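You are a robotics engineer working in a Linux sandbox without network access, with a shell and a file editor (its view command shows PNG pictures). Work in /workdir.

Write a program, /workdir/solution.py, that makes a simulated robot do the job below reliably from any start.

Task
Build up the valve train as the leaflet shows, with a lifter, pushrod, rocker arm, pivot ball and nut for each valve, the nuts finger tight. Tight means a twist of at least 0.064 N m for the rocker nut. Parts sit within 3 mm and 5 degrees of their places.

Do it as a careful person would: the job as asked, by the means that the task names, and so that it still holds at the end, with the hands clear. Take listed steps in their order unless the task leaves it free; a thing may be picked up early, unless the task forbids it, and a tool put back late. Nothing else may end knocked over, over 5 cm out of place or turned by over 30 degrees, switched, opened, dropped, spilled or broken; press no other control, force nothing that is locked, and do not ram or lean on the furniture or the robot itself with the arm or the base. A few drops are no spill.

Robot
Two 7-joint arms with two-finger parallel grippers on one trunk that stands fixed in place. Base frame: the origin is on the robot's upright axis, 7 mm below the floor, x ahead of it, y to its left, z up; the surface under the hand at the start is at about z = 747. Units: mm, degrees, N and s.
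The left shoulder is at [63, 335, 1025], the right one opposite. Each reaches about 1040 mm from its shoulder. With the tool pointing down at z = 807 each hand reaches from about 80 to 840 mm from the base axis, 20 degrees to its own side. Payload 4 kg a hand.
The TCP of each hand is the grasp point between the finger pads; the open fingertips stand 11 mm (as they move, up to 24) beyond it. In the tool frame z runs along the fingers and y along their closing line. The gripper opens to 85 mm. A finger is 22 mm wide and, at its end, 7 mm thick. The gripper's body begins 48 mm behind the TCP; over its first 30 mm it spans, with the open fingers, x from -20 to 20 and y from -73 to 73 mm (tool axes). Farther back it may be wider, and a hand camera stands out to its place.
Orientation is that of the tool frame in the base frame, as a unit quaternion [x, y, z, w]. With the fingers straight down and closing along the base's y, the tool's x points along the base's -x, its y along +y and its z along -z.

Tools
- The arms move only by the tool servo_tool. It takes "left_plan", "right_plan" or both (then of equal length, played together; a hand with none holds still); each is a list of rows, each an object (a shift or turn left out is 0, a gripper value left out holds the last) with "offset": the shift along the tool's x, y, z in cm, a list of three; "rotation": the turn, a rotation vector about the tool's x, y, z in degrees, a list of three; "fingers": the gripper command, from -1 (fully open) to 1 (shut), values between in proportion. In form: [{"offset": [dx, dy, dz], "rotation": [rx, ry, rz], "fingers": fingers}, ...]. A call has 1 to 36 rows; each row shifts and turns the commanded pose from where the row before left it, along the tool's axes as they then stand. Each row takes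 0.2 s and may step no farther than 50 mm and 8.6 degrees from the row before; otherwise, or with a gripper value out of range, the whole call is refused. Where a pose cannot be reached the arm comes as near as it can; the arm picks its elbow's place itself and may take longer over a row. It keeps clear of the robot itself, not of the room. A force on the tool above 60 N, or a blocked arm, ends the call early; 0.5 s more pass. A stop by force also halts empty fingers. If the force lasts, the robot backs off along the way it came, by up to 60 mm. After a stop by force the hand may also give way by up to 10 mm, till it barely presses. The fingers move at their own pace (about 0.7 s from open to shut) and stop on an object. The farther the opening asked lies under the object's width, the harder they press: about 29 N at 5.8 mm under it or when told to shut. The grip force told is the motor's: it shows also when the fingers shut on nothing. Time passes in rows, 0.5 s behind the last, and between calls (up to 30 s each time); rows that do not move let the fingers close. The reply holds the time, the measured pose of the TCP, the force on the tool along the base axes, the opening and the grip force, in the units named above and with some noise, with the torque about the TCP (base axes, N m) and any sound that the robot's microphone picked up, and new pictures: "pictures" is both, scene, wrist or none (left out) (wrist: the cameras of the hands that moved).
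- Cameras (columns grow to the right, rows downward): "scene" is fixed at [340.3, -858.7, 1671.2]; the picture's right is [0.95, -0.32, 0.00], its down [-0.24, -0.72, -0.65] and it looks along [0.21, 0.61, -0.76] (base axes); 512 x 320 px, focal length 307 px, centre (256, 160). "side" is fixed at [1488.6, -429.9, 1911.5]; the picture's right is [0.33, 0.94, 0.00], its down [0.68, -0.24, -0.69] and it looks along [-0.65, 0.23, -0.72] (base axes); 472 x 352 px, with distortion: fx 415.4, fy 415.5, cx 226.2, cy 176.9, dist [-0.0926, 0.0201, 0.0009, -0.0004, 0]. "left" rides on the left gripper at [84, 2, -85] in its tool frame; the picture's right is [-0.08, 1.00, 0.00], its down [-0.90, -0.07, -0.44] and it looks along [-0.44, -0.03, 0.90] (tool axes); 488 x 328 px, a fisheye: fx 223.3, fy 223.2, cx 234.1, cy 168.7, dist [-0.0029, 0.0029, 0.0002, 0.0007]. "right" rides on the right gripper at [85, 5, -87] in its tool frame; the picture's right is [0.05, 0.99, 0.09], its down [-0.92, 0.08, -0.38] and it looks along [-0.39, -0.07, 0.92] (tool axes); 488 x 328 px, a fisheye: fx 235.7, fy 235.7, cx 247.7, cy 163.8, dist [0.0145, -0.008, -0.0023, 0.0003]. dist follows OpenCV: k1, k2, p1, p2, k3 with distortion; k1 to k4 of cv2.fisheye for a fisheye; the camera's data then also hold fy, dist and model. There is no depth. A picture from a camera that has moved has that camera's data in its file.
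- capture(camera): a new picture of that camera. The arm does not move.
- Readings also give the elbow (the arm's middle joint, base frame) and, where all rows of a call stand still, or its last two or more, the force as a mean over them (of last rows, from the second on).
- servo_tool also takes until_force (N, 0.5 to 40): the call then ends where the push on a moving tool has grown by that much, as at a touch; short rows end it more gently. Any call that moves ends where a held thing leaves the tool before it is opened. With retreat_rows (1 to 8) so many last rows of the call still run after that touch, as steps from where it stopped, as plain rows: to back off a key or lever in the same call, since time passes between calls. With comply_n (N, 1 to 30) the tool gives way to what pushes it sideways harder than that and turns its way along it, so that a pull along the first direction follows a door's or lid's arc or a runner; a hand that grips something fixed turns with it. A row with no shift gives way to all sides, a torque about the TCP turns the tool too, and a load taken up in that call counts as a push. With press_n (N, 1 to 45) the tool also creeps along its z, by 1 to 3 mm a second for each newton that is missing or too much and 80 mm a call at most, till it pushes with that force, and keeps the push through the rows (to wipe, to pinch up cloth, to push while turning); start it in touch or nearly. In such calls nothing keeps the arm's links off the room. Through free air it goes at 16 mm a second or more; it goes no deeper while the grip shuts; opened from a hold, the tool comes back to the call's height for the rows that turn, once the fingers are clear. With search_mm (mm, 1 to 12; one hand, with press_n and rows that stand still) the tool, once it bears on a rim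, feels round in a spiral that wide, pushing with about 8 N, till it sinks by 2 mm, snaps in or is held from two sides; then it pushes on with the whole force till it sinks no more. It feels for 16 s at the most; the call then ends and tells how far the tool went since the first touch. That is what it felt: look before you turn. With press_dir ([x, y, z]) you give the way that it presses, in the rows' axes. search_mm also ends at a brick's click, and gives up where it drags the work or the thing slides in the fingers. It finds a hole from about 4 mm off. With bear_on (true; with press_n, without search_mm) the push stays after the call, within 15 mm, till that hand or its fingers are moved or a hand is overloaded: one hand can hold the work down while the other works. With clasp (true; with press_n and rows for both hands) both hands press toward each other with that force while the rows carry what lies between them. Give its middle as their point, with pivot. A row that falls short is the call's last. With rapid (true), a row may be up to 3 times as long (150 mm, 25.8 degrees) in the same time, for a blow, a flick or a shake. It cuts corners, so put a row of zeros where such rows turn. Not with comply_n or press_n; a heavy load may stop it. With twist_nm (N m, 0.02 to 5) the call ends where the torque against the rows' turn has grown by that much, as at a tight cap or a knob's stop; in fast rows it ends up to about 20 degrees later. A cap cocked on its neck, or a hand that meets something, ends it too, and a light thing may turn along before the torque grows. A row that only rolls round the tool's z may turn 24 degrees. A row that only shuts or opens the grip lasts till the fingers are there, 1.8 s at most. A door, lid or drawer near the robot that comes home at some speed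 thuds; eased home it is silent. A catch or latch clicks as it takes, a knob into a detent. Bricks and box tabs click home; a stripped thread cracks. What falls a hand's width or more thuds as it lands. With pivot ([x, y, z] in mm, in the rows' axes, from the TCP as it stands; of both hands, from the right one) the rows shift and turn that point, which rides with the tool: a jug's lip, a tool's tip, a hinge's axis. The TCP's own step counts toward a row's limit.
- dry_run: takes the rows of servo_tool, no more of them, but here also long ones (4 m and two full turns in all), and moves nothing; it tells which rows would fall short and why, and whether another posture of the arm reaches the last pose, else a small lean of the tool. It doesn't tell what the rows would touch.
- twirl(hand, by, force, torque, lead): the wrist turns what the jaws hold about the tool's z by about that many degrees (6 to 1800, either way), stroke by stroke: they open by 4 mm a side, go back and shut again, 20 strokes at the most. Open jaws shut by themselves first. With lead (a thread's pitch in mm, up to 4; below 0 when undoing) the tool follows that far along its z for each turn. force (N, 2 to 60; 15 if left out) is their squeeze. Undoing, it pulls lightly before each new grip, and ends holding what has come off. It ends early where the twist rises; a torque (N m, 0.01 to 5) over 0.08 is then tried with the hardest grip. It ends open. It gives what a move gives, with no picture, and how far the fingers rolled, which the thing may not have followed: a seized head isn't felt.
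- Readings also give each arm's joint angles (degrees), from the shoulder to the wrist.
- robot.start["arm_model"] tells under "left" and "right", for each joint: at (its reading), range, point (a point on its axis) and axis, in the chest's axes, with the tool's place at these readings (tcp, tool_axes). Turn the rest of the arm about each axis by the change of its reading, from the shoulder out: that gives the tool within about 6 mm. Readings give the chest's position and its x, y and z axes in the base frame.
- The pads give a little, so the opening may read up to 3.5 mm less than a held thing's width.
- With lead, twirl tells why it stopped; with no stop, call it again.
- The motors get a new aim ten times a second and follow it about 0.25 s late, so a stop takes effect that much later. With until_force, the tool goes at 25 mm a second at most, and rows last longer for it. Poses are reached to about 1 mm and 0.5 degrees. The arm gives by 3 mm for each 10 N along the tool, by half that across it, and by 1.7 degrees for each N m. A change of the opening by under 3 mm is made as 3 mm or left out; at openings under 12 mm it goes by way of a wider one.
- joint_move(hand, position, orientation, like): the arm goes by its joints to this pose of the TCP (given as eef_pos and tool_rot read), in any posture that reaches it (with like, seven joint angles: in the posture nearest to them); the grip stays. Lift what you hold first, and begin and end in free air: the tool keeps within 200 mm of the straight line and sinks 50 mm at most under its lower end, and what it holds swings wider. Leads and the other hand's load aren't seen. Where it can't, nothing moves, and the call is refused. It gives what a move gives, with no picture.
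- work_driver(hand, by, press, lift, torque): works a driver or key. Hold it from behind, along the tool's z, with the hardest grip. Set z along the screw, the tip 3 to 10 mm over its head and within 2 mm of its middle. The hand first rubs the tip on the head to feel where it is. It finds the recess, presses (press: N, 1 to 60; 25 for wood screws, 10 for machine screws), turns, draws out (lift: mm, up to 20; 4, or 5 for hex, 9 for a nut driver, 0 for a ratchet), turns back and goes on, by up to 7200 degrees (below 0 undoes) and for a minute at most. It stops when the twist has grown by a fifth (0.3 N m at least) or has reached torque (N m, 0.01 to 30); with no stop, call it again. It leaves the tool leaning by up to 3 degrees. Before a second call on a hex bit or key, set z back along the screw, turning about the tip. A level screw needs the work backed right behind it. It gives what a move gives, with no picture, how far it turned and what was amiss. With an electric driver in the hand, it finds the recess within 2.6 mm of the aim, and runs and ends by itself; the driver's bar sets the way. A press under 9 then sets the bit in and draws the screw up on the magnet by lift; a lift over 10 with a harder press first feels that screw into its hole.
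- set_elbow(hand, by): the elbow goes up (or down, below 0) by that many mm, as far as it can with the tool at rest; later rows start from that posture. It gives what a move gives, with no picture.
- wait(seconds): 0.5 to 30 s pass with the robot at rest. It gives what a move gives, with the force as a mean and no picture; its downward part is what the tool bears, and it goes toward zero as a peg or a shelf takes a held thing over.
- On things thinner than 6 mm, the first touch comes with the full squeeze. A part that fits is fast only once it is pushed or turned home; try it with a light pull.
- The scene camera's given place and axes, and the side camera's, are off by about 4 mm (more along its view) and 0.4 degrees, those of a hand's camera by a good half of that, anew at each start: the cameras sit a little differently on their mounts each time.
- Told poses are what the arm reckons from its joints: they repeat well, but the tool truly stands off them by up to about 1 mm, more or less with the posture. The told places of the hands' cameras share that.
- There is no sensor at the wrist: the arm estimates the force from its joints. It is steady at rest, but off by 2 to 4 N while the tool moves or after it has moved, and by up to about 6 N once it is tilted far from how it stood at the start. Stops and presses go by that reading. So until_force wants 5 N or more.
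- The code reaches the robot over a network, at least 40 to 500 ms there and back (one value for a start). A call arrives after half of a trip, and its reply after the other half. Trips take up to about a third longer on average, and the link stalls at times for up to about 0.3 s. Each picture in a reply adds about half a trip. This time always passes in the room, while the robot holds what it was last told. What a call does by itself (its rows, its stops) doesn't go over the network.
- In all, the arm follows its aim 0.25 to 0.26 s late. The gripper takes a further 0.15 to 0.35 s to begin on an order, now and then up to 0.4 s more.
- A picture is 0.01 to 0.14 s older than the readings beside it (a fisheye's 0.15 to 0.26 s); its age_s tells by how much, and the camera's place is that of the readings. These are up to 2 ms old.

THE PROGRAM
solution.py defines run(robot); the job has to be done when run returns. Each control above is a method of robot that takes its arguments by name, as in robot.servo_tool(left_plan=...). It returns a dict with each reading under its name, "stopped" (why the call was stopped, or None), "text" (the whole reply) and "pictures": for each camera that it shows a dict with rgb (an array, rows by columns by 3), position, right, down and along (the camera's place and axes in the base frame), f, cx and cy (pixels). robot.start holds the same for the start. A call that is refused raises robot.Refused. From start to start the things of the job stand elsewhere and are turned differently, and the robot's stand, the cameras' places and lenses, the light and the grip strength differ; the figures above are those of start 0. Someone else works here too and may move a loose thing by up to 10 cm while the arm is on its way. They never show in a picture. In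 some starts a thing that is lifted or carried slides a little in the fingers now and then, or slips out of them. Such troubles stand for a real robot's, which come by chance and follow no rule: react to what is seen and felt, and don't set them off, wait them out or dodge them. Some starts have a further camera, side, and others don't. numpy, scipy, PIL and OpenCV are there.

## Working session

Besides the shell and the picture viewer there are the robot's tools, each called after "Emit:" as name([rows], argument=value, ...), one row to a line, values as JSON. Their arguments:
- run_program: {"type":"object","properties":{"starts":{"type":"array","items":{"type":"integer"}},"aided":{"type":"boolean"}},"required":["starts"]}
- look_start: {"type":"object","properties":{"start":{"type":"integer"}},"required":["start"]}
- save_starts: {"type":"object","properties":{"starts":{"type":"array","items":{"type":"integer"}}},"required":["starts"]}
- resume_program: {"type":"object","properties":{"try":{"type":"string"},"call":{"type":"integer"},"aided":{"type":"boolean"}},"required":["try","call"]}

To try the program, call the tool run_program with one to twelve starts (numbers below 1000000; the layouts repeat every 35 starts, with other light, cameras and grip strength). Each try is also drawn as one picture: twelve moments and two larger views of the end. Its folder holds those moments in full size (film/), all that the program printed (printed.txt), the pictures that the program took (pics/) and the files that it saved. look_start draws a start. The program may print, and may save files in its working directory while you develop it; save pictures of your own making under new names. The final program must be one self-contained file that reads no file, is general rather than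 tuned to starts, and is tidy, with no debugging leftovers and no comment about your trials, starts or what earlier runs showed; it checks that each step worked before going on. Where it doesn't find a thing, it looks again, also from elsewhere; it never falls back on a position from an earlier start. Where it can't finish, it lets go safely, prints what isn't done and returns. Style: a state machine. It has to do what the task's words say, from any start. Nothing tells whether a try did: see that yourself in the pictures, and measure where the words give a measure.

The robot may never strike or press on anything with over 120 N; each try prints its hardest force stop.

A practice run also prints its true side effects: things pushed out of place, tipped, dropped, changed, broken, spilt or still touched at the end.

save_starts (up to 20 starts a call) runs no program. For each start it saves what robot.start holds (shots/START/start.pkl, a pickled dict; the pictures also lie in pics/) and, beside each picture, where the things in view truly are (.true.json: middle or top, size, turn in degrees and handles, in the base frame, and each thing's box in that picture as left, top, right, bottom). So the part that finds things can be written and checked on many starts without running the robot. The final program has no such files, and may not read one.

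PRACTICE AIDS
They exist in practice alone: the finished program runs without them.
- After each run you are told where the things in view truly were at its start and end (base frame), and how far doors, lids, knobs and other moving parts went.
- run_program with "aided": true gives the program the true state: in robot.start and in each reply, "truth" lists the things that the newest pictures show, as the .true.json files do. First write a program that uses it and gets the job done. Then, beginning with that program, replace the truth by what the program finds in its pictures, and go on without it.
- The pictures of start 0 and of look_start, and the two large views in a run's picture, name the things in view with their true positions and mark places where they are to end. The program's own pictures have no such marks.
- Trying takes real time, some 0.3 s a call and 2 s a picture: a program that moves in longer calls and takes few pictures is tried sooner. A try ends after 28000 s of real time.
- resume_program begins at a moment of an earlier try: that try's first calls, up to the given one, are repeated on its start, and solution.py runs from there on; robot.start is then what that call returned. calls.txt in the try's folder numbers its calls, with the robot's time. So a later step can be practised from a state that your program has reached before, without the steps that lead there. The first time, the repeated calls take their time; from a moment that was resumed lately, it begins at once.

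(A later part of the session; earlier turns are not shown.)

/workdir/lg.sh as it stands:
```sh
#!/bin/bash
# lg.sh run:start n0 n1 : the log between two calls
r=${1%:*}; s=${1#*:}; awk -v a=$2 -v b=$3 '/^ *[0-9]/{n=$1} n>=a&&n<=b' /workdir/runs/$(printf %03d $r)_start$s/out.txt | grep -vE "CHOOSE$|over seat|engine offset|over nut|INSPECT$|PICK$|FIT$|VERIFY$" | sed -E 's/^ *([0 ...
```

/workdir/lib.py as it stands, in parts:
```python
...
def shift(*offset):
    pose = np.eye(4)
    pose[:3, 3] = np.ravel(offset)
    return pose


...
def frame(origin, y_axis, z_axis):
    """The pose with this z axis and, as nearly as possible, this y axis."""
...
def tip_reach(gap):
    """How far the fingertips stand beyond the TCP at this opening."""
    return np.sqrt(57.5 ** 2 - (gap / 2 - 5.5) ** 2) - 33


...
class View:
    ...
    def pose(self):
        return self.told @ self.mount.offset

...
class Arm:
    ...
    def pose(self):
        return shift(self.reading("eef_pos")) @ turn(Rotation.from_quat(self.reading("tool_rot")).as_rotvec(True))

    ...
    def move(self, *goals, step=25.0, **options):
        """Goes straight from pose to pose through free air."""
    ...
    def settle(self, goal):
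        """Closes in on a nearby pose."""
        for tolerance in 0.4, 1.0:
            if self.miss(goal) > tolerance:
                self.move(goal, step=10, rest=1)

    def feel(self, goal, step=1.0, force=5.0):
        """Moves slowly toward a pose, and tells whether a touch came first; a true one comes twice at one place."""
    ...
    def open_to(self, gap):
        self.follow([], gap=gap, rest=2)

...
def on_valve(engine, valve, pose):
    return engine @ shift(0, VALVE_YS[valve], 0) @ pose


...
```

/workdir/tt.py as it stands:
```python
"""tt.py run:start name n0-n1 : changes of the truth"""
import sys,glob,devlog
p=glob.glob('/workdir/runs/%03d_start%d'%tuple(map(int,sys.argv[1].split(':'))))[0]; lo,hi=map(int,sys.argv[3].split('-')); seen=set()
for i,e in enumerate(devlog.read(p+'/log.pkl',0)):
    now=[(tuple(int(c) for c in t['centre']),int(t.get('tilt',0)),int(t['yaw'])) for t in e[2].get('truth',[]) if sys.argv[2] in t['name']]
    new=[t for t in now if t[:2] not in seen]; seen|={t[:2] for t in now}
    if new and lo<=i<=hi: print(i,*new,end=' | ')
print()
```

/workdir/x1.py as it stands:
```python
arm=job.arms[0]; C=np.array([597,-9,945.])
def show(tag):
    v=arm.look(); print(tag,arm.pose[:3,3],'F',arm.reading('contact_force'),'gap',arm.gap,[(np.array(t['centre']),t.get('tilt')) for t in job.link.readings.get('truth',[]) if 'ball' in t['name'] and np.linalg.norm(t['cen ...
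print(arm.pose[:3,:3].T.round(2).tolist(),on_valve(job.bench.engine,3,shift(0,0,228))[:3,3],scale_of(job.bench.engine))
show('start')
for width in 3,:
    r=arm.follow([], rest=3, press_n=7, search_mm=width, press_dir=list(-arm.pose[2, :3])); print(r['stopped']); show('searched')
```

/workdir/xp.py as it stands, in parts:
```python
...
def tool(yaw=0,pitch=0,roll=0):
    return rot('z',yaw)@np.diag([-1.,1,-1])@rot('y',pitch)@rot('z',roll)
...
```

```bash
cd /workdir && cat >> x1.py <<'E'
goal=shift((962-arm.pose[2,3])*Z)@arm.pose
for f in 8,15,25,35:
    t=arm.feel(goal,1.5,f); show('push %d %s'%(f,t))
    if not t: break
s=arm.pose
for w in 1,-1:
    t=arm.feel(s@shift(5*w*Y),1,6); show('side %s'%t); arm.move(s)
arm.settle(shift(1.5*Z)@arm.pose); show('lifted')
arm.open_to(28); show('open'); arm.move(shift(25*Z)@arm.pose); show('up')
top=on_valve(job.bench.engine,3,shift(0,0,228))[:3,3]; tool=frame(top+tip_reach(0)*Z,arm.pose[:3,1],-Z)
arm.open_to(0); arm.move(shift(22*Z)@tool); arm.settle(shift(20*Z)@tool); print(tool[:3,3])
t=arm.feel(tool,1.5,8); show('tap %s'%t); arm.move(shift(20*Z)@tool); show('end')
E
for r in "26:37 895 935" "28:54 780 810" "30:69 600 632"; do set -- $r; ./lg.sh $1 $2 $3 120 | grep "plan\|in hand\|lowered\|searched\|gap"; python tt.py $1 ball $2-$3 | cut -c1-420; done
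```

```text
904 gap 16.8 of 18.2 [ 2.7 1.1 -0.4]
909 in hand [-0. 0.] 0.0 0.58
911 lowered [ 0. 0.5 11. ] [0.8 0.2 0.6]
912 searched [ 2.2 -0.6 3.9] [ 2.7 1.1 -0.2] it sank and bears again, or is held fro
913 searched [ 1.4 -0.8 3.7] [ 2.1 0.8 -0.2] it sank and bears again, or is held fro
919 in hand [-0. 0.] 0.0 0.45
922 lowered [ 0.1 -0.3 10.3] [2.8 0. 1. ]
923 searched [2.1 0.4 3.5] [3.2 0.4 1.8] it sank and bears again, or is held fro
924 searched [ 1.4 -0.2 3. ] [3. 1.3 0.1] it sank and bears again, or is held fro
930 in hand [-0.6 0. ] 0.0 0.44
933 lowered [ 0.4 -0.3 9.5] [ 1.9 -0.3 0.8]
934 searched [ 2.2 -0.1 2.9] [ 2.1 -1. 0.4] it sank and bears again, or is held fro
904 ((616, -234, 740), 38, -61) | 905 ((615, -234, 749), 38, -61) | 906 ((615, -234, 960), 38, -61) | 907 ((594, -112, 1001), 24, 27) | 908 ((600, -113, 962), 24, 27) | 909 ((600, -112, 961), 24, 27) | 910 ((600, -112, 955), 24, 27) | 912 ((603, -113, 948), 18, 26) | 913 ((603, -113, 947), 16, 26) | 915 ((600, -113, 962), 19, 26) | 917 ((601, -113, 993), 18, 26) | 918 ((599, -112, 961), 19, 26) | 920 ((601, -113, 961
782 plan r c8 p-25 r-0 w18 o15 v3
795 gap 17.9 of 18.0 [ 0.4 -0.3 3.7]
806 in hand [-0. 0.] 1.25 0.43
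809 lowered [0.9 0.1 3. ] [ 2.2 -0.2 3.4]
796 ((558, -38, 769), 0, -153) | 797 ((558, -37, 800), 0, -153) | 798 ((489, -51, 791), 25, -84) | 799 ((420, -64, 789), 35, -13) | 800 ((420, -6, 789), 29, 66) | 801 ((427, 55, 799), 13, 133) | 802 ((427, 55, 781), 13, 133) | 803 ((427, 55, 932), 13, 133) | 804 ((538, 174, 1013), 13, 121) | 805 ((547, 176, 975), 13, 121) | 806 ((546, 176, 975), 13, 121) | 807 ((547, 175, 975), 13, 120) | 808 ((548, 175, 960), 12, 12
611 plan r c62 p-20 r0 w21 o7 v3
621 gap 20.4 of 20.9 [1.1 1.9 0.6]
627 in hand [-0. 0.] 0.0 0.21
630 lowered [ 0.8 -0.2 14.2] [-0.8 -0.8 0.8]
631 searched [2. 0.4 6.7] [ 0.9 -1. 1.4] it sank and bears again, or is held fro
632 searched [-0.5 -0.8 1.6] [-1.1 -0.6 0.1] it sank and bears again, or is held fro
622 ((565, -137, 761), 0, -15) | 623 ((566, -137, 969), 19, -27) | 624 ((532, -74, 999), 33, 57) | 625 ((475, -19, 1036), 19, 153) | 626 ((488, -20, 998), 19, 153) | 627 ((488, -19, 998), 19, 153) | 628 ((489, -19, 998), 19, 153) | 629 ((490, -19, 992), 19, 153) | 630 ((489, -19, 992), 19, 153) | 631 ((491, -19, 985), 18, 153) | 632 ((490, -20, 980), 8, 154) | 
```

Emit:
resume_program(try="031_start72", call=600, aided=true)

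```text
start 72: the program ran to its end; ended at 1305 s after 30 calls; force stops 0; side effects: none; picture: runs/034_start72/film.png
truly, at the start (base frame, mm): hydraulic lifter middle [467.0, 201.0, 764.0], turned -45.0 degrees; pushrod middle [568.0, 254.0, 806.0], turned -101.0 degrees; pressed rocker arm middle [627.0, 37.0, 747.0], turned -86.0 degrees; pivot ball middle [616.0, -234.0, 739.0], turned -58.0 degrees; hydraulic lifter middle [387.0, 320.0, 755.0], turned -12.0 degrees; pushrod middle [559.0, 208.0, 806.0], turned -101.0 degrees; pressed rocker arm middle [632.0, -547.0, 740.0], turned -176.0 degrees; pivot ball middle [538.0, -323.0, 746.0], turned -133.0 degrees; hydraulic lifter middle [634.0, 195.0, 755.0], turned -101.0 degrees; pushrod middle [550.0, 161.0, 806.0], turned -101.0 degrees; pressed rocker arm middle [737.0, -93.0, 740.0], turned -168.0 degrees; pivot ball middle [845.0, -345.0, 736.0], turned -40.0 degrees; hydraulic lifter middle [426.0, -26.0, 755.0], turned -48.0 degrees; pushrod middle [541.0, 115.0, 806.0], turned -101.0 degrees; pressed rocker arm middle [675.0, -409.0, 749.0], turned 1.0 degrees; pivot ball middle [804.0, -448.0, 736.0], turned -138.0 degrees
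truly, at the end (base frame, mm): hydraulic lifter middle [545.0, -115.0, 781.0], turned 47.0 degrees; pushrod middle [558.0, -11.0, 861.0], turned 122.0 degrees; pressed rocker arm middle [602.0, -9.0, 926.0], turned -88.0 degrees; pivot ball middle [597.0, -10.0, 925.0], turned -169.0 degrees; hydraulic lifter middle [547.0, -164.0, 781.0], turned -109.0 degrees; pushrod middle [560.0, -60.0, 861.0], turned 76.0 degrees; pressed rocker arm middle [609.0, -162.0, 926.0], turned -88.0 degrees; pivot ball middle [599.0, -58.0, 925.0], turned 92.0 degrees; hydraulic lifter middle [543.0, -61.0, 781.0], turned 28.0 degrees; pushrod middle [562.0, -114.0, 861.0], turned -107.0 degrees; pressed rocker arm middle [605.0, -59.0, 926.0], turned -88.0 degrees; pivot ball middle [601.0, -113.0, 925.0], turned -80.0 degrees; hydraulic lifter middle [541.0, -12.0, 781.0], turned 158.0 degrees; pushrod middle [564.0, -163.0, 861.0], turned -109.0 degrees; pressed rocker arm middle [607.0, -112.0, 926.0], turned -87.0 degrees; pivot ball middle [604.0, -162.0, 925.0], turned 85.0 degrees
```

```bash
cd /workdir && cut -c1-160 runs/034_start72/out.txt | tail -n +4
```

```text
searched [593.5  -8.7 968.9] F [-2.1 -0.4  0.7] gap 16.7 [(array([595.,  -9., 948.]), 24)]
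push 8 True [593.5  -8.7 968.9] F [-2.3 -0.5  0.7] gap 16.7 [(array([595.,  -9., 948.]), 24)]
push 15 False [593.4  -8.7 968.8] F [-4.5 -1.8  9.8] gap 16.7 [(array([595.,  -9., 948.]), 25)]
side True [593.4  -8.8 968.9] F [-2.3 -0.6  0.8] gap 16.7 [(array([595.,  -9., 948.]), 24)]
side True [593.2  -9.  969.3] F [-2.2  0.5  0.8] gap 16.7 [(array([595.,  -9., 948.]), 24)]
lifted [593.4  -8.7 969.9] F [-2.7 -0.4  0.6] gap 16.7 [(array([595.,  -9., 949.]), 24)]
open [593.5  -8.7 969.9] F [-2.6 -0.4  0.6] gap 27.9 [(array([595.,  -9., 948.]), 23)]
up [593.2  -8.7 994.9] F [-1.7  0.   0.1] gap 27.9 [(array([595.,  -9., 948.]), 23)]
[596.9  -9.4 967.6]
tap False [596.9  -9.  970.9] F [-1.1 -1.3  5. ] gap 0.0 [(array([597., -10., 925.]), 0)]
end [596.8  -9.1 987.8] F [-0.2 -0.4  0.3] gap 0.0 [(array([597., -10., 925.]), 0)]
```

```bash
cd /workdir && wc -l src/*.py && cat src/j_steps.py
```

```text
   195 src/a_geometry.py
   109 src/b_shapes.py
   270 src/c_vision.py
   223 src/d_arm.py
   148 src/e_ground.py
   138 src/f_parts.py
   335 src/g_finding.py
   189 src/h_bench.py
   246 src/i_planning.py
   421 src/j_steps.py
   301 src/k_job.py
  2575 total
# ---------------------------------------------------------------------------- single steps

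TABLE_HEIGHT, THREAD_PITCH, FINGER_TIGHT = 740, 1.5, 0.11


def parked(bench, arm):
    side = np.sign(arm.shoulder[1])
    place = arm.shoulder + 420 * bearing(65 * side)
    return frame((*place[:2], bench.table_z + 400), bearing(65 * side - 90), -Z)


def tour(bench, arm, lap):
    """Pictures of this arm's half of the table; later laps look from nearer and from elsewhere."""
    side = np.sign(arm.shoulder[1])
    ys = (0, 210, 420) if lap == 0 else (10 + 50 * (lap % 2), 190, 330, 470)
    front, back = (-170, 110) if lap == 0 else (-130 - 50 * (lap % 2), 70 + 70 * (lap % 2))
    stops = [((x, side * y, 0), 300 if lap else 410, -Z, -X) for x, row in ((front, ys), (back, ys[::-1])) for y in row]
    stops += [((0, 0, 170), 250, (0.5, -0.4 * side, -1), -side * Y), ((0, 0, 170), 250, (0.2, 0, -1), side * Y)]
    views = []
    for target, *how in stops:
        with contextlib.suppress(Trouble):
            views.append(bench.look_at(arm, apply(rigid(bench.engine), target), *how))
    return views


def measure_bench(bench, views):
    """Measures the engine, the cameras' mounts and the table from pictures taken with open fingers."""
    for mount in {view.mount for view in views}:
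        mount.correct(spot_pads([view for view in views if view.mount is mount]))
    for view in views:
        mask_fingers(view, OPEN)
    engine = calibrate(views, bench.engine, (10, 8, 6, 4, 3, 2, 2, 1.5))
    note("engine", engine[:3, 3], "s%.3f" % scale_of(engine), agreement(views, ENGINE, engine))  # dev
    if agreement(views, ENGINE, engine) < 0.5:
        raise Trouble("the engine does not show clearly")
    bench.engine, bench.table = engine, Table(views, engine)


def take_stock(bench, views, wanted):
    """Notes where the wanted parts lie, and other places worth a look, among them where parts lay before."""
    for view in views:
        view.screens = bench.table.screens
    found = find_parts(views, bench.table, wanted) if wanted else []
    earlier = [replace(part, score=0.6) for part in bench.loose if part.score > SURE]
    bench.loose, bench.hunches = [], []
    for kind, count in wanted.items():
        parts = bench.unfitted(of_kind(kind, found + earlier))
        bench.loose += parts[:count]
        bench.hunches += parts[count:count + 5]
    note("found", [(p.kind.name[:3], round(p.score, 2)) for p in found if p.score < 0.7], len(found))  # dev


def close_views(bench, arm, place):
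    """Two near pictures of a place, from either side of the line to the engine."""
    local = apply(inverse(bench.engine), place)
    inward = unit((apply(bench.engine, np.clip(local, *np.transpose(BLOCK))) - place) * (1, 1, 0) + 1e-3 * X)
    aside = np.cross(Z, inward)
    aside *= np.sign(aside @ (place - arm.pose[:3, 3]))
    return [bench.look_at(arm, place, 185, 0.33 * (inward + way * aside) - Z) for way in (1, -1)]


def ends_told_apart(bench, arm, part, views):
    """The lifter or pivot ball with its top at the right end; in doubt it is looked at from the ends that show."""
    top_shows, axis = cup_shows if part.kind is LIFTER else broad_face_shows, unit(part.pose[:3, 2])
    for end in 1, -1:
        if end * axis[2] > -0.3 and (abs(top_shows(views, part)) < 0.6 or abs(axis[2]) < 0.3):
            with contextlib.suppress(NoWay):
                views = [*views, bench.look_at(arm, part.centre, 175, -end * axis - 0.9 * Z)]
    note("ends", "%.2f" % top_shows(views, part), len(views), shot=(views[-1], part), shot2=(views[-2], part))  # dev
    if top_shows(views, part) > -0.05:
        return part
    return replace(settled(bench.table, firm_up(views, part.flipped)), score=part.score)


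def search(bench, views, kind, place, radius, count=1):
    """The parts of a kind that near pictures show about a place."""
    cells = bench.table.cells(2.5)
    cells = cells[np.linalg.norm((cells - place)[:, :2], axis=1) < radius]
    fixed = find_in_fixtures(views, bench.table, cells, [kind])
    lying = find_lying([view.halved() for view in views], bench.table, cells, {kind: count}, fixed)
    lying = [polished(views, bench.table, part) for part in lying]
    lying = [part for part in lying if not out_of_place(bench.table, part, 2)]
    return bench.unfitted(settled(bench.table, part) for part in fixed + lying)


def seen_again(view, part):
    """The part as one more picture shows it, shifted and turned on its ground."""
    offsets = box(np.arange(-5, 5.1, 0.7), np.arange(-5, 5.1, 0.7), (0,))
    scores = likeness([view], part.kind, part.pose, offsets) - 0.02 * np.linalg.norm(offsets, axis=1)
    near = Part(part.kind, shift(offsets[scores.argmax()]) @ part.pose)
    return refine([view], near, (2, 1.5), (1, 1, 0.01, 0.01, 0.01, 3))


def seen_in_hand(view, held, upset):
    """The held part, slid and swivelled between the pads if a picture clearly shows it so.

    A part is likeliest to sag; only one that may have been upset is sought far from how it was taken.
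    """
    def swivelled(angle):
        return turn_about(17 * Z, angle * Y) @ held.pose

    play, travel = (1.0, 0) if held.kind is PUSHROD else (2.5, 7.2)
    slides = box(np.arange(-travel, travel + 0.1, 0.6), (0,), np.arange(-travel, travel + 0.1, 0.9))
    swivels = np.arange(-90, 90.1, play) if upset else np.arange(-15, 15.1, play / 2)
    moves = slides @ view.tool[:3, :3].T
    scores = np.array([likeness([view], held.kind, view.tool @ swivelled(angle), moves) for angle in swivels])
    change = np.hypot(np.linalg.norm(moves * np.where(moves * Z < 0, 0.45, 1), axis=1), 0.8 * swivels[:, None] / play)
    doubt = 0.13 * np.minimum(change, change ** 2)
    i, j = np.unravel_index((scores - (0.5 * np.tanh(2 * doubt) if upset else doubt)).argmax(), scores.shape)
    note("in hand", slides[j, ::2], swivels[i], "%.2f" % scores[i, j])  # dev
    if scores[i, j] < 0.18 and not upset:
        raise Trouble(f"the {held.kind.name} does not show in the fingers as it was taken")
    return Part(held.kind, shift(slides[j]) @ swivelled(swivels[i]), scores[i, j]) if scores[i, j] > 0.6 else held


def engine_offset(bench, view, held=None):
    """How this one picture shows the engine shifted, which is the arm's own error in this posture."""
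    def sights(values):
        return [(view, ENGINE, inverse(view.pose) @ shift(values) @ bench.engine)]

    view.screens = [(part.kind.shape, part.pose) for part in bench.fitted.values()]
    view.screens += [(held.kind.shape, view.tool @ held.pose)] if held else []
    offset = align(sights, np.zeros(3), (0.7, 0.7, 0.4), (3, 2, 2))
    note("engine offset", offset)  # dev
    return shift(offset)


def grips_width(arm, width):
    return 0.85 * width - 3.5 < arm.gap < 1.16 * width + 1.5


def check_grip(arm, width):
    if not grips_width(arm, width):
        raise Trouble(f"the fingers stand {arm.gap:.0f} mm apart on a part {width:.0f} mm wide")


@contextlib.contextmanager
def retreating(arm, pose, gap):
    """Should the step go wrong, sets the fingers to this gap and draws the tool back to this pose."""
    try:
        yield
    except Trouble:
        with contextlib.suppress(Trouble):
            arm.open_to(gap)
            arm.move(pose, step=10)
        raise


def aim(bench, plan):
    """Goes over the planned part, and gives the plan as a last look corrects it."""
    arm, part = plan.arm, plan.part
    arm.open_to(plan.opening)
    bench.travel(arm, [plan.over()])
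    view = bench.look(arm)
    seen = seen_again(view, part)
    note("hover", seen.centre - part.centre, "%.2f" % seen.score, shot=(view, seen))  # dev
    bench.fingerprints += list(fingertips(plan.tool, np.array(plan.opening)))
    if seen.score < DOUBTFUL:
        if plan.push is not None:
            return plan
        raise Trouble(f"the {part.kind.name} is no longer where it was")
    steepness = 0 if part.bottom < part.centre[2] - 50 else unit(view.eye - part.centre)[2] ** 2
    slant = unit((view.eye - part.centre) * (1, 1, 0))
    moved = seen.centre - part.centre
    moved = shift(moved - (1 - steepness) * (moved @ slant) * slant)
    return replace(plan, part=Part(part.kind, moved @ part.pose), tool=moved @ plan.tool)


def reach_down(bench, plan):
    """Lowers the fingers to the planned pose, setting its height by touch if it is near the ground, and gives it."""
    arm, tool, drop, lower = plan.arm, plan.tool, bench.drop(plan.tool, plan.opening), 0.0
    arm.move(plan.over(0.8))
    blocked = arm.feel(plan.over(0.12), 5, 8)
    if drop < 3 and not blocked:
        arm.settle(shift(3 * Z) @ tool)
        if arm.feel(shift(-(drop + 4) * Z) @ tool):
            lower = tool[2, 3] - drop - arm.pose[2, 3]
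    note("touch", "%.1f %.1f" % (drop, lower), blocked)  # dev
    if blocked or lower < -3:
        raise Trouble(f"the fingers met something above the {plan.part.kind.name}")
    tool = shift(-lower * Z) @ tool
    arm.settle(tool)
    return tool


def take(bench, plan):
    """Goes down to the planned part and shuts the fingers on it."""
    arm = plan.arm
    with retreating(arm, plan.over(), plan.opening):
        tool = reach_down(bench, plan)
        arm.open_to(0)
        note("gap %.1f of %.1f" % (arm.gap, plan.width), arm.reading("contact_force"))  # dev
        check_grip(arm, plan.width)
    error = (inverse(arm.pose) @ tool)[:3, 3] * (1, 0, 1)
    arm.held = Part(plan.part.kind, shift(error) @ plan.held.pose)


def lift(bench, plan):
    """Lifts the part just taken off the ground or out of its sleeve."""
    arm, axis = plan.arm, plan.part.pose[:3, 2]
    if plan.part.kind is not PUSHROD:
        arm.move(shift(10 * Z) @ arm.pose, step=10)
    elif abs(axis[2]) > 0.8:
        arm.move(shift(42 * axis * np.sign(axis[2])) @ arm.pose, step=10)
    else:
        overhang = 2 * np.linalg.norm(arm.held.centre - 17 * Z)
        arm.move(arm.drawn_in(shift((30 + overhang) * Z) @ arm.pose), step=10)
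        view = bench.look(arm)
        check_grip(arm, plan.width)
        arm.held = seen_in_hand(view, arm.held, True)
        note("lifted", shot=(view, Part(arm.held.kind, view.tool @ arm.held.pose)))  # dev


def push_aside(bench, plan):
    """Sets the shut fingers behind the planned part and pushes it along the ground."""
    arm = plan.arm
    with retreating(arm, plan.over(), 0):
        tool = reach_down(bench, plan)
    arm.feel(shift(plan.push) @ tool, 4, 10)
    note("pushed", arm.pose[:3, 3] - tool[:3, 3])  # dev
    arm.move(shift(Z - 3 * unit(plan.push)) @ arm.pose, hover_over(arm.pose, 1, PUSH_RISE), step=10)


def low_stops(bench, arm, goal):
    """Tool poses just above the table and well within its edges from which to rise to a high goal, best first."""
    sink = Part(arm.held.kind, goal @ arm.held.pose).bottom - bench.table_z - 30
    offsets = np.vstack([polygon(0, 0, -sink, radius, 16) for radius in (60, 90, 130, 170)])
    poses = np.array([arm.pose, *(shift(offset) @ goal for offset in offsets)])
    before, after = (np.linalg.norm((poses - end)[:, :2, 3], axis=1) for end in (arm.pose, goal))
    costs = before + 1.5 * after + 2 * np.maximum(EDGE_MARGIN - bench.within_edges(poses @ arm.held.pose), 0)
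    useful = (costs < costs[0] + 0.3 * after[0] - 40) & (before > 0) & (arm.strain(poses) < 0.9)
    for i in np.argsort(costs):
        if useful[i] and bench.clearance(arm, poses[i], arm.hand)[0] >= TRAVEL_MARGIN - 1:
            yield poses[i]


def bring(bench, arm, valve, width, upset):
    """Brings the held part over its seat, and gives the tool's poses for putting it there."""
    stations = on_valve(bench.engine, valve, FITTINGS[arm.held.kind].stations)
    options = itertools.islice(seatings(bench, arm, arm.held, width, [valve], 1.0), 5)
    goals = [stations[0] @ spin @ inverse(arm.held.pose) for _, _, spin in options]
    for stop in itertools.islice(low_stops(bench, arm, goals[0]) if goals else (), 3):
        way = bench.route(arm, stop)
        if way and np.array(sum(way, []))[:, 2, 3].max() < goals[0][2, 3] + 20:
            bench.travel(arm, [stop])
            break
    stations = stations @ inverse(stations[0]) @ bench.travel(arm, goals) @ arm.held.pose
    view = bench.look(arm)
    check_grip(arm, width)
    arm.held = seen_in_hand(view, arm.held, upset)
    if arm.held.kind is BALL and broad_face_shows([view], Part(BALL, view.tool @ arm.held.pose)) < -0.35:
        arm.held = arm.held.flipped
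    offset = engine_offset(bench, view, arm.held)
    note("over seat", shot=(view, Part(arm.held.kind, view.tool @ arm.held.pose), offset @ bench.engine))  # dev
    tools = offset @ stations @ inverse(arm.held.pose)
    if np.linalg.norm(rotation_between(arm.pose, tools[0])) > 10:
        raise Trouble(f"the {arm.held.kind.name} has turned in the fingers")
    arm.settle(tools[0])
    return tools


def slip_on(arm, goal, beyond, leeway):
    """Lowers the held part into its bore or over its stud, feeling round if it bears too soon."""
    def height():
        return arm.pose[2, 3] - goal[2, 3]

    start = arm.pose
    arm.feel(goal, 1.5)
    note("lowered", arm.pose[:3, 3] - goal[:3, 3], arm.reading("contact_force"))  # dev
    for width in 3, 5:
        if height() > leeway:
            arm.follow([], rest=3, press_n=7, search_mm=width, press_dir=list(-arm.pose[2, :3]))
            note("searched", arm.pose[:3, 3] - goal[:3, 3], arm.reading("contact_force"), str(arm.link.readings["stopped"])[30:70])  # dev
    if height() > leeway or np.linalg.norm((arm.pose - goal)[:2, 3]) > 7:
        arm.move(shift((start - arm.pose)[2, 3] * Z) @ arm.pose, step=10)
        raise Trouble(f"the {arm.held.kind.name} does not go down into its place")
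    if height() > beyond + 3:
        arm.feel(shift(-height() * Z) @ arm.pose, 1.5, 8)


def stand_in_cup(arm, above, upright, leaning):
    """Feels the pushrod's foot into the lifter's cup and leans the rod into its guide."""
    for aside in 0, 7, -7, 14, -14:
        error = shift(aside * bearing(heading(above[:3, 1]) + 90))
        if aside:
            arm.move(shift((above - arm.pose)[2, 3] * Z) @ arm.pose, error @ above, step=8)
        touched = arm.feel(error @ shift(-10 * Z) @ upright, 1.5)
        height = arm.pose[2, 3] - upright[2, 3]
        note("foot", touched, arm.pose[:3, 3] - upright[:3, 3], arm.reading("contact_force"))  # dev
        if touched and (-2.5 if aside else -5) < height < 5:
            arm.move(shift(Z) @ arm.pose, shift(height * Z) @ leaning, step=4)
            return
    raise Trouble("the pushrod's foot missed the lifter's cup")


def back_off(bench, arm):
    """Draws the hand up or back, whichever leaves more room."""
    ways = [arm.drawn_in(pose) for pose in (shift(30 * Z) @ arm.pose, arm.pose @ shift(0, 0, -30))]
    rooms = [bench.clearance(arm, glide(arm.pose, way, 8)[1:], hand_balls(round(arm.gap))).min() for way in ways]
    arm.move(ways[np.minimum(rooms, 3).argmax()], step=10)


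def let_go(arm, width):
    """Opens the fingers; gives the part as it was last held."""
    part = Part(arm.held.kind, arm.pose @ arm.held.pose, SURE)
    arm.open_to(width + 10)
    arm.held = None
    return part


def fit(bench, arm, valve, width, upset):
    """Puts the held part in its place, and gives it as it was last held."""
    kind = arm.held.kind
    tools = bring(bench, arm, valve, width, upset)
    with retreating(arm, tools[0], 0):
        if kind is PUSHROD:
            stand_in_cup(arm, *tools)
        else:
            beyond, leeway = {LIFTER: (0, 19), ROCKER: (3, 11), BALL: (0, 5), NUT: (4, 7.5)}[kind]
            slip_on(arm, shift(-beyond * Z) @ tools[1], beyond, leeway)
    return let_go(arm, width)


def seated(bench, kind, valve):
    """A part as it sits once it has been put on."""
    ways = FITTINGS[kind]
    return Part(kind, on_valve(bench.engine, valve, ways.stations[-1] if kind is NUT else ways.seat), SURE)


def seat_views(bench, arm, part):
    """Slanting pictures of a part on the engine, each taken only when it is asked for."""
    for side in 0.3, -0.3:
        with contextlib.suppress(Trouble):
            yield bench.look_at(arm, part.centre, 200, rigid(bench.engine)[:3, :3] @ (0.6, side, -1))


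def seen_in_place(view, part):
    """Whether the picture shows the part just where it should be."""
    turns = spins(24)[:4] if part.kind is NUT else spins(1)
    fits = [refine([view], Part(part.kind, part.pose @ spin), (3, 2), (1, 1, 1, 1, 1, 3)) for spin in turns]
    seen = best_first(fits)[0]
    note("seated", "%.2f" % seen.score, seen.centre - part.centre, rotation_between(part.pose, seen.pose), shot=(view, part))  # dev
    right_way_up = part.kind is not LIFTER or cup_shows([view], seen) > 0.05
    return right_way_up and seen.score > 0.42 and np.linalg.norm(seen.centre - part.centre) < 4


def free_spots(bench, arm, taker):
    """Tool poses that set the held part down on bare table within easy reach of the taker, best first."""
    spots_ = bench.table.cells(30, 70)
    around = np.vstack([polygon(0, 0, 22, 25, 6), polygon(0, 0, 22, 55, 12), polygon(0, 0, 90, 90, 16)])
    room = bench.room((spots_[:, None] + around).reshape(-1, 3), np.full(len(spots_) * len(around), 20.0))
    spots_ = spots_[(room.reshape(len(spots_), -1).min(1) > 0) & (spots_[:, 2] < bench.table_z + 1)]
    tool = resting_turn(arm.held)[0]
    lying = Part(arm.held.kind, tool @ arm.held.pose)
    fingers = hand_balls(round(arm.gap + 10))
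    lowest = min(lying.bottom, (apply(tool, fingers[:, :3])[:, 2] - fingers[:, 3]).min())
    turns = spins(12) @ shift(*-lying.centre[:2], 6 - lowest) @ tool
    tools = np.array([shift(spot) @ turns for spot in spots_]).reshape(-1, 4, 4)
    probes = np.array([turn(180 * Y) @ turn(35 * bearing(way)) for way in range(0, 360, 90)])
    awkward = [np.minimum(*(taker.strain(shift(spot + 30 * Z) @ probes @ spin) for spin in spins(2))).mean()
               for spot in spots_]
    strain = arm.strain(tools)
    costs = np.linalg.norm(tools[:, :3, 3] - arm.pose[:3, 3], axis=1) + 400 * np.repeat(awkward, 12) + 100 * strain
    costs += 0.5 * np.abs(arm.postures(tools)[2] - arm.joints).max(1)
    for i in np.argsort(costs):
        if strain[i] < 0.9 and bench.clearance(arm, tools[i], fingers)[0] > 5:
            yield tools[i]


def set_down(bench, arm, taker):
    """Lays the held part on the table, as nearly the right way up as the hand allows."""
    above = bench.travel(arm, free_spots(bench, arm, taker))
    arm.feel(shift(-16 * Z) @ above)
    arm.move(shift(0.7 * Z) @ arm.pose)
    return let_go(arm, arm.gap + 4)


def nut_grips(arm, nut):
    """Tool poses for turning the nut, each with its cost, best first; the wrist has half a turn ahead of it."""
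    grip = frame(nut.centre + 3 * Z, nut.pose[:3, 0], -Z) @ spins(6)
    hinge = bearing(heading(nut.centre - arm.shoulder) - 90)
    leans = np.repeat(np.arange(9), len(grip))
    grips = np.concatenate([turn_about(grip[0, :3, 3], lean * hinge) @ grip for lean in range(9)]) @ shift(-17 * Z)
    strain, rolls = arm.strain(grips @ shift(-20 * Z)), np.abs(arm.postures(grips)[2][:, 6] + 80)
    costs = 20 * strain + 4 * leans + 0.1 * rolls
    return [(costs[i], grips[i]) for i in np.argsort(costs) if strain[i] < 1.05 and rolls[i] < 45]


def run_down(bench, arm, grip):
    """Turns a nut down its stud from this tool pose, and tells whether it came finger tight."""
    scale = scale_of(bench.engine)
    arm.open_to(30 * scale)
    bench.travel(arm, [grip @ shift(-22 * Z)])
    grip = engine_offset(bench, arm.look()) @ grip
    above = grip @ shift(-20 * Z)
    arm.settle(above)
    with retreating(arm, above, 30 * scale):
        if arm.feel(grip, 4, 8):
            raise Trouble("the fingers met something on their way round the nut")
        arm.settle(grip)
        for _ in range(6):
            reply = arm.link.call("twirl", hand=arm.side, by=720, lead=THREAD_PITCH * scale, torque=FINGER_TIGHT)
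            note("twirl", reply["fingers rolled"], arm.pose[:3, 3] - grip[:3, 3], arm.joints.round(), reply["stopped"])  # dev
            if reply["stopped"]:
                break
    arm.move(shift((above - arm.pose)[:3, 3]) @ arm.pose, step=10)
    return "torque asked for" in str(reply["stopped"])


def feel_top(arm, seat):
    """How far the shut fingers feel the top of a nut above where it is when the nut is on this seat."""
    def proud():
        return apply(arm.pose, tip_reach(0) * Z)[2] - apply(seat, NUT.shape.high)[2]

    arm.open_to(0)
    above = arm.pose
    arm.feel(above @ shift((proud() + 7) * Z))
    height = proud()
    note("nut top", "%.1f" % height)  # dev
    arm.move(above, step=10)
    return height
```

```bash
cd /workdir && cat src/k_job.py && cat build.py
```

```text
# ---------------------------------------------------------------------------- the job


class State(enum.Enum):
    LOCATE = enum.auto()
    SURVEY = enum.auto()
    RECOUNT = enum.auto()
    CHOOSE = enum.auto()
    INSPECT = enum.auto()
    PUSH = enum.auto()
    PICK = enum.auto()
    SET_DOWN = enum.auto()
    FIT = enum.auto()
    VERIFY = enum.auto()
    REGRIP = enum.auto()
    TIGHTEN = enum.auto()
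    RECOVER = enum.auto()
    FINISH = enum.auto()


class Job:
    """The state machine: each state is a method that gives the next state."""

    MOST_LAPS, MOST_FIT_TRIES, MOST_SETBACKS = 6, 4, 12

    def __init__(self, robot):
        self.state = State.LOCATE
        self.link = Link(robot)
        self.arms = [Arm(self.link, side) for side in ("right", "left")]
        self.bench = self.target = self.plan = None
        self.views = [View(robot.start["pictures"]["scene"], Mount()), *(arm.first_view for arm in self.arms)]
        self.laps = self.setbacks = self.fit_tries = 0
        self.slack_nuts = set()

    def run(self):
        while self.state is not State.FINISH:
            try:
                note(self.state.name, job=self)  # dev
                self.state = getattr(self, self.state.name.lower())()
            except (Trouble, ValueError, IndexError) as trouble:
                print(f"{self.state.name}: {trouble}")
                note("trouble", "" if isinstance(trouble, Trouble) else traceback.format_exc())  # dev
                self.setbacks += 1
                if isinstance(trouble, NoWay):
                    self.bench.cramped = True
                self.state = State.RECOVER if self.setbacks <= self.MOST_SETBACKS + 3 else State.FINISH
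        note(self.state.name, job=self)  # dev
        self.finish()

    def open_valves(self, kind):
        return [valve for valve in range(len(VALVE_YS)) if (kind, valve) not in self.bench.fitted]

    def wanted(self):
        return {kind: len(self.open_valves(kind)) for kind in KINDS if self.open_valves(kind)}

    def record(self, kind, valve, part):
        """Notes that this part, or none, sits in a valve's seat for its kind."""
        self.bench.fitted.pop((kind, valve), None)
        self.slack_nuts.discard(valve if kind is NUT else None)
        if part:
            self.bench.fitted[kind, valve] = part
            if kind is NUT:
                self.slack_nuts.add(valve)

    def employ(self, arm):
        """Parks the other arm, so that only one is ever over the table."""
        if arm is not self.arm:
            self.bench.travel(self.arm, [parked(self.bench, self.arm)])
            self.arm = arm
        return arm

    def plan_for(self, part):
        """The best way to go on with a part: straight to its seat unless that is very awkward, else by shifting it."""
        def best(planner, **more):
            plans = [plan for arm in self.arms if (plan := planner(self.bench, arm, part, **more))]
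            return min(plans, key=lambda plan: plan.cost + 8 * (plan.arm is not self.arm), default=None)

        direct = best(direct_plan, valves=self.open_valves(part.kind))
        if direct and direct.cost < SHIFTING_COST:
            return direct
        shifting = best(shifting_plan)
        if direct and not (shifting and shifting.cost + SHIFTING_COST < direct.cost):
            return direct
        return shifting or best(pushing_plan)

    def locate(self):
        """Finds the engine roughly in the pictures at hand."""
        self.bench = Bench(spot_engine(self.views, TABLE_HEIGHT)[0])
        for arm in self.arms:
            arm.swing(parked(self.bench, arm))
        return State.SURVEY

    def survey(self):
        """Looks over the whole table for the engine, the trays and the parts still wanted."""
        bench = self.bench
        views = [view for arm in self.arms for view in tour(bench, self.employ(arm), self.laps)]
        self.laps += 1
        if bench.table is None:
            self.views = self.views[:3] + views[self.laps % 3::3]
            views += [arm.first_view for arm in self.arms]
            measure_bench(bench, views)
        elif len(trays := find_trays(views, bench.engine)) >= len(bench.table.trays):
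            bench.table.trays = trays
        take_stock(bench, views, self.wanted())
        return State.RECOUNT if self.setbacks and self.plan else State.CHOOSE

    def recount(self):
        """Looks at the row of seats being filled: a lost part may have dropped into one, or upset another."""
        kind = self.plan.part.kind
        for valve in self.open_valves(NUT) if kind is NUT else range(len(VALVE_YS)):
            part = seated(self.bench, kind, valve)
            arm = self.employ(min(self.arms, key=lambda arm: np.linalg.norm(arm.shoulder - self.bench.engine[:3, 3])))
            there = any(seen_in_place(view, part) for view in seat_views(self.bench, arm, part))
            self.record(kind, valve, part if there else None)
        return State.CHOOSE

    def choose(self):
        """Picks what comes next, in the leaflet's order."""
        if self.setbacks > self.MOST_SETBACKS or not (self.wanted() or self.slack_nuts):
            return State.FINISH
        if self.slack_nuts:
            return State.TIGHTEN
        parts = of_kind(next(iter(self.wanted())), self.bench.loose + self.bench.hunches)
        if not parts:
            return State.SURVEY if self.laps < self.MOST_LAPS else State.FINISH
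        self.target = max(parts, key=lambda part: (min(part.score, SURE), part is self.target, abs(part.centre[1])))
        return State.INSPECT

    def inspect(self):
        """Measures the chosen part from near by, and plans how to take it."""
        bench, guess = self.bench, self.target
        plan = self.plan_for(guess) if guess in bench.loose and guess.score > LIKELY else None
        arm = plan.arm if plan else min(self.arms, key=lambda arm: np.linalg.norm(arm.shoulder - guess.centre))
        try:
            views = close_views(bench, self.employ(arm), guess.centre)
        except NoWay:
            if guess in bench.loose:
                raise
            return State.CHOOSE
        finally:
            (bench.loose if guess in bench.loose else bench.hunches).remove(guess)
        found = search(bench, views, guess.kind, guess.centre, 20)
        if found and np.linalg.norm(found[0].centre - guess.centre) > 8:
            found = search(bench, views, guess.kind, found[0].centre, 25)
        note("inspect", guess.kind.name, guess.centre, "%.2f" % guess.score, [(p.centre - guess.centre, round(p.score, 2)) for p in found[:2]],  # dev
             shot=(views[0], (found or [guess])[0]), shot2=(views[1], (found or [guess])[0]))  # dev
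        if not found or found[0].score < min(0.6, 0.68 - 0.04 * self.laps):
            known = len(bench.loose)
            found = search(bench, views, guess.kind, guess.centre, 130, 3)
            bench.loose = sift(bench.loose + [part for part in found if part.score > SURE])
            note("wide", [(p.centre, round(p.score, 2)) for p in found])  # dev
            self.setbacks += len(bench.loose) > known
            vanished = guess.score >= SURE and len(bench.loose) <= known
            return State.SURVEY if vanished and not self.laps else State.CHOOSE
        self.target = ends_told_apart(bench, arm, found[0], views) if guess.kind in (LIFTER, BALL) else found[0]
        bench.loose = [part for part in bench.loose if not part.overlaps(self.target)] + [self.target]
        plan = self.plan_for(self.target)
        if plan is None:
            self.target.score = min(guess.score, SURE) - 0.1
            raise NoWay(f"no way to take the {guess.kind.name}")
        note("plan", describe(plan))  # dev
        self.plan = plan
        return State.PICK if plan.push is None else State.PUSH

    def push(self):
        """Pushes a part out of a place that leaves the fingers no room."""
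        self.employ(self.plan.arm)
        push_aside(self.bench, aim(self.bench, self.plan))
        self.target.pose = shift(self.plan.push) @ self.target.pose
        self.setbacks += 1
        return State.CHOOSE

    def pick(self):
        self.employ(self.plan.arm)
        take(self.bench, aim(self.bench, self.plan))
        self.bench.loose.remove(self.target)
        self.fit_tries = 0
        lift(self.bench, self.plan)
        inject(self)  # dev
        return State.SET_DOWN if self.plan.valve is None else State.FIT

    def set_down(self):
        """Lays the held part where it can be taken afresh."""
        kind = self.arm.held.kind
        seats = [seated(self.bench, kind, valve).centre for valve in self.open_valves(kind)]
        taker = min(self.arms, key=lambda arm: np.linalg.norm(seats - arm.shoulder, axis=1).min())
        self.target = set_down(self.bench, self.arm, taker)
        self.bench.loose.append(self.target)
        back_off(self.bench, self.arm)
        self.setbacks += 1
        return State.CHOOSE

    def fit(self):
        self.fit_tries += 1
        part = fit(self.bench, self.arm, self.plan.valve, self.plan.width, upset=self.fit_tries > 1)
        self.plan = replace(self.plan, part=part, tool=self.arm.pose, opening=round(self.arm.gap))
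        self.target = seated(self.bench, part.kind, self.plan.valve)
        if part.kind is NUT:
            self.target.pose = self.target.pose @ turn(heading((inverse(self.target.pose) @ part.pose)[:3, 0]) * Z)
        self.record(part.kind, self.plan.valve, self.target)
        return State.VERIFY

    def verify(self):
        """Looks whether the part just put on sits right; a nut that stays doubtful is judged by tightening it."""
        part = self.target
        with contextlib.suppress(Trouble):
            back_off(self.bench, self.arm)
        views = []
        for view in itertools.chain([self.bench.look(self.arm)], seat_views(self.bench, self.arm, part)):
            if seen_in_place(view, part):
                return self.progress()
            views.append(view)
        if part.kind is LIFTER and cup_shows(views, part) < 0:
            self.plan.part = self.plan.part.flipped
        print(f"VERIFY: the {part.kind.name} does not show in its place")
        self.setbacks += 1
        return State.CHOOSE if part.kind is NUT and self.fit_tries > 1 else State.REGRIP

    def regrip(self):
        """Takes a part that has not gone home again where it was let go."""
        plan, stations = self.plan, FITTINGS[self.target.kind].stations
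        self.arm.open_to(plan.opening)
        try:
            self.bench.travel(self.arm, [plan.over()])
            take(self.bench, plan)
        except Trouble as trouble:
            print(f"REGRIP: {trouble}")
            return State.SURVEY
        finally:
            self.record(self.target.kind, plan.valve, None)
        self.arm.move(shift((stations[0] - stations[-1])[2, 3] * Z) @ self.arm.pose, step=4)
        return self.next_with_held()

    def tighten(self):
        """Turns a nut finger tight, and feels whether it has gone all the way down."""
        valve = min(self.slack_nuts)
        nut, seat = self.bench.fitted[NUT, valve], on_valve(self.bench.engine, valve, FITTINGS[NUT].seat)
        grips = [(cost + 10 * (arm is not self.arm), arm, grip)
                 for arm in self.arms for cost, grip in nut_grips(arm, nut)]
        if not grips:
            raise Trouble("no hand can reach the nut from above")
        _, arm, grip = min(grips, key=lambda choice: choice[0])
        note("lean %.0f" % angle_between(grip[:3, 2], -Z), arm.side)  # dev
        tight = run_down(self.bench, self.employ(arm), grip)
        proud = feel_top(arm, seat)
        nut.pose = shift(max(proud, 0) * Z) @ seat
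        if proud < -5:
            self.record(NUT, valve, None)
            raise Trouble("there is no nut on the stud")
        if proud > 3 or not tight:
            raise Trouble("the nut is not down and tight")
        self.slack_nuts.remove(valve)
        return self.progress()

    def progress(self):
        self.laps, self.setbacks, self.bench.cramped = 0, 0, False
        return State.CHOOSE

    def next_with_held(self):
        """Whether to try once more to fit the held part, or to lay it down."""
        arm, plan = self.arm, self.plan
        if plan.valve is None or self.fit_tries >= self.MOST_FIT_TRIES or self.setbacks > self.MOST_SETBACKS:
            return State.SET_DOWN
        return State.FIT if any(seatings(self.bench, arm, arm.held, plan.width, [plan.valve], 1.0)) else State.SET_DOWN

    def recover(self):
        """Gets clear after a step went wrong; if the held part is gone, the whole table is looked over again."""
        arm, lost = self.arm, False
        if arm.held:
            arm.open_to(0)
            if lost := not grips_width(arm, self.plan.width):
                let_go(arm, max(arm.gap, self.plan.width))
        with contextlib.suppress(Trouble):
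            back_off(self.bench, arm)
        if self.bench.table is None:
            return State.LOCATE if self.laps < self.MOST_LAPS else State.FINISH
        if arm.held:
            return self.next_with_held()
        return State.SURVEY if lost or self.setbacks % 4 == 0 else State.CHOOSE

    def finish(self):
        """Lets go of what is held, clears the hands and tells what is left undone."""
        arm = self.arm
        with contextlib.suppress(Trouble):
            if arm.held:
                arm.feel(shift((self.bench.table_z - arm.pose[2, 3]) * Z) @ arm.pose, 4, 8)
                let_go(arm, arm.gap)
                back_off(self.bench, arm)
        with contextlib.suppress(Trouble):
            self.bench.travel(arm, [parked(self.bench, arm)])
        for kind, count in self.wanted().items():
            print(f"Not done: {count} x {kind.name} not put on")
        for valve in self.slack_nuts:
            print(f"Not done: the nut of valve {valve + 1} is not tight")
        if not (self.wanted() or self.slack_nuts):
            print("Done: every part is in its place, and every nut is down and finger tight")


def run(robot):
    Job(robot).run()
import glob,sys,re
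def source(): return '\n\n'.join(open(f).read() for f in sorted(glob.glob('/workdir/src/[a-z]_*.py'))).rstrip('\n')+'\n'
if __name__=='__main__':
    s=source(); open('/workdir/lib.py','w').write(s)
    if 'dev' in sys.argv: open('/workdir/solution.py','w').write(s+'\n\n'+open('/workdir/devrun.py').read())
    if 'final' in sys.argv: open('/workdir/solution.py','w').write(''.join(l for l in s.splitlines(True) if not l.rstrip().endswith('# dev')))
```

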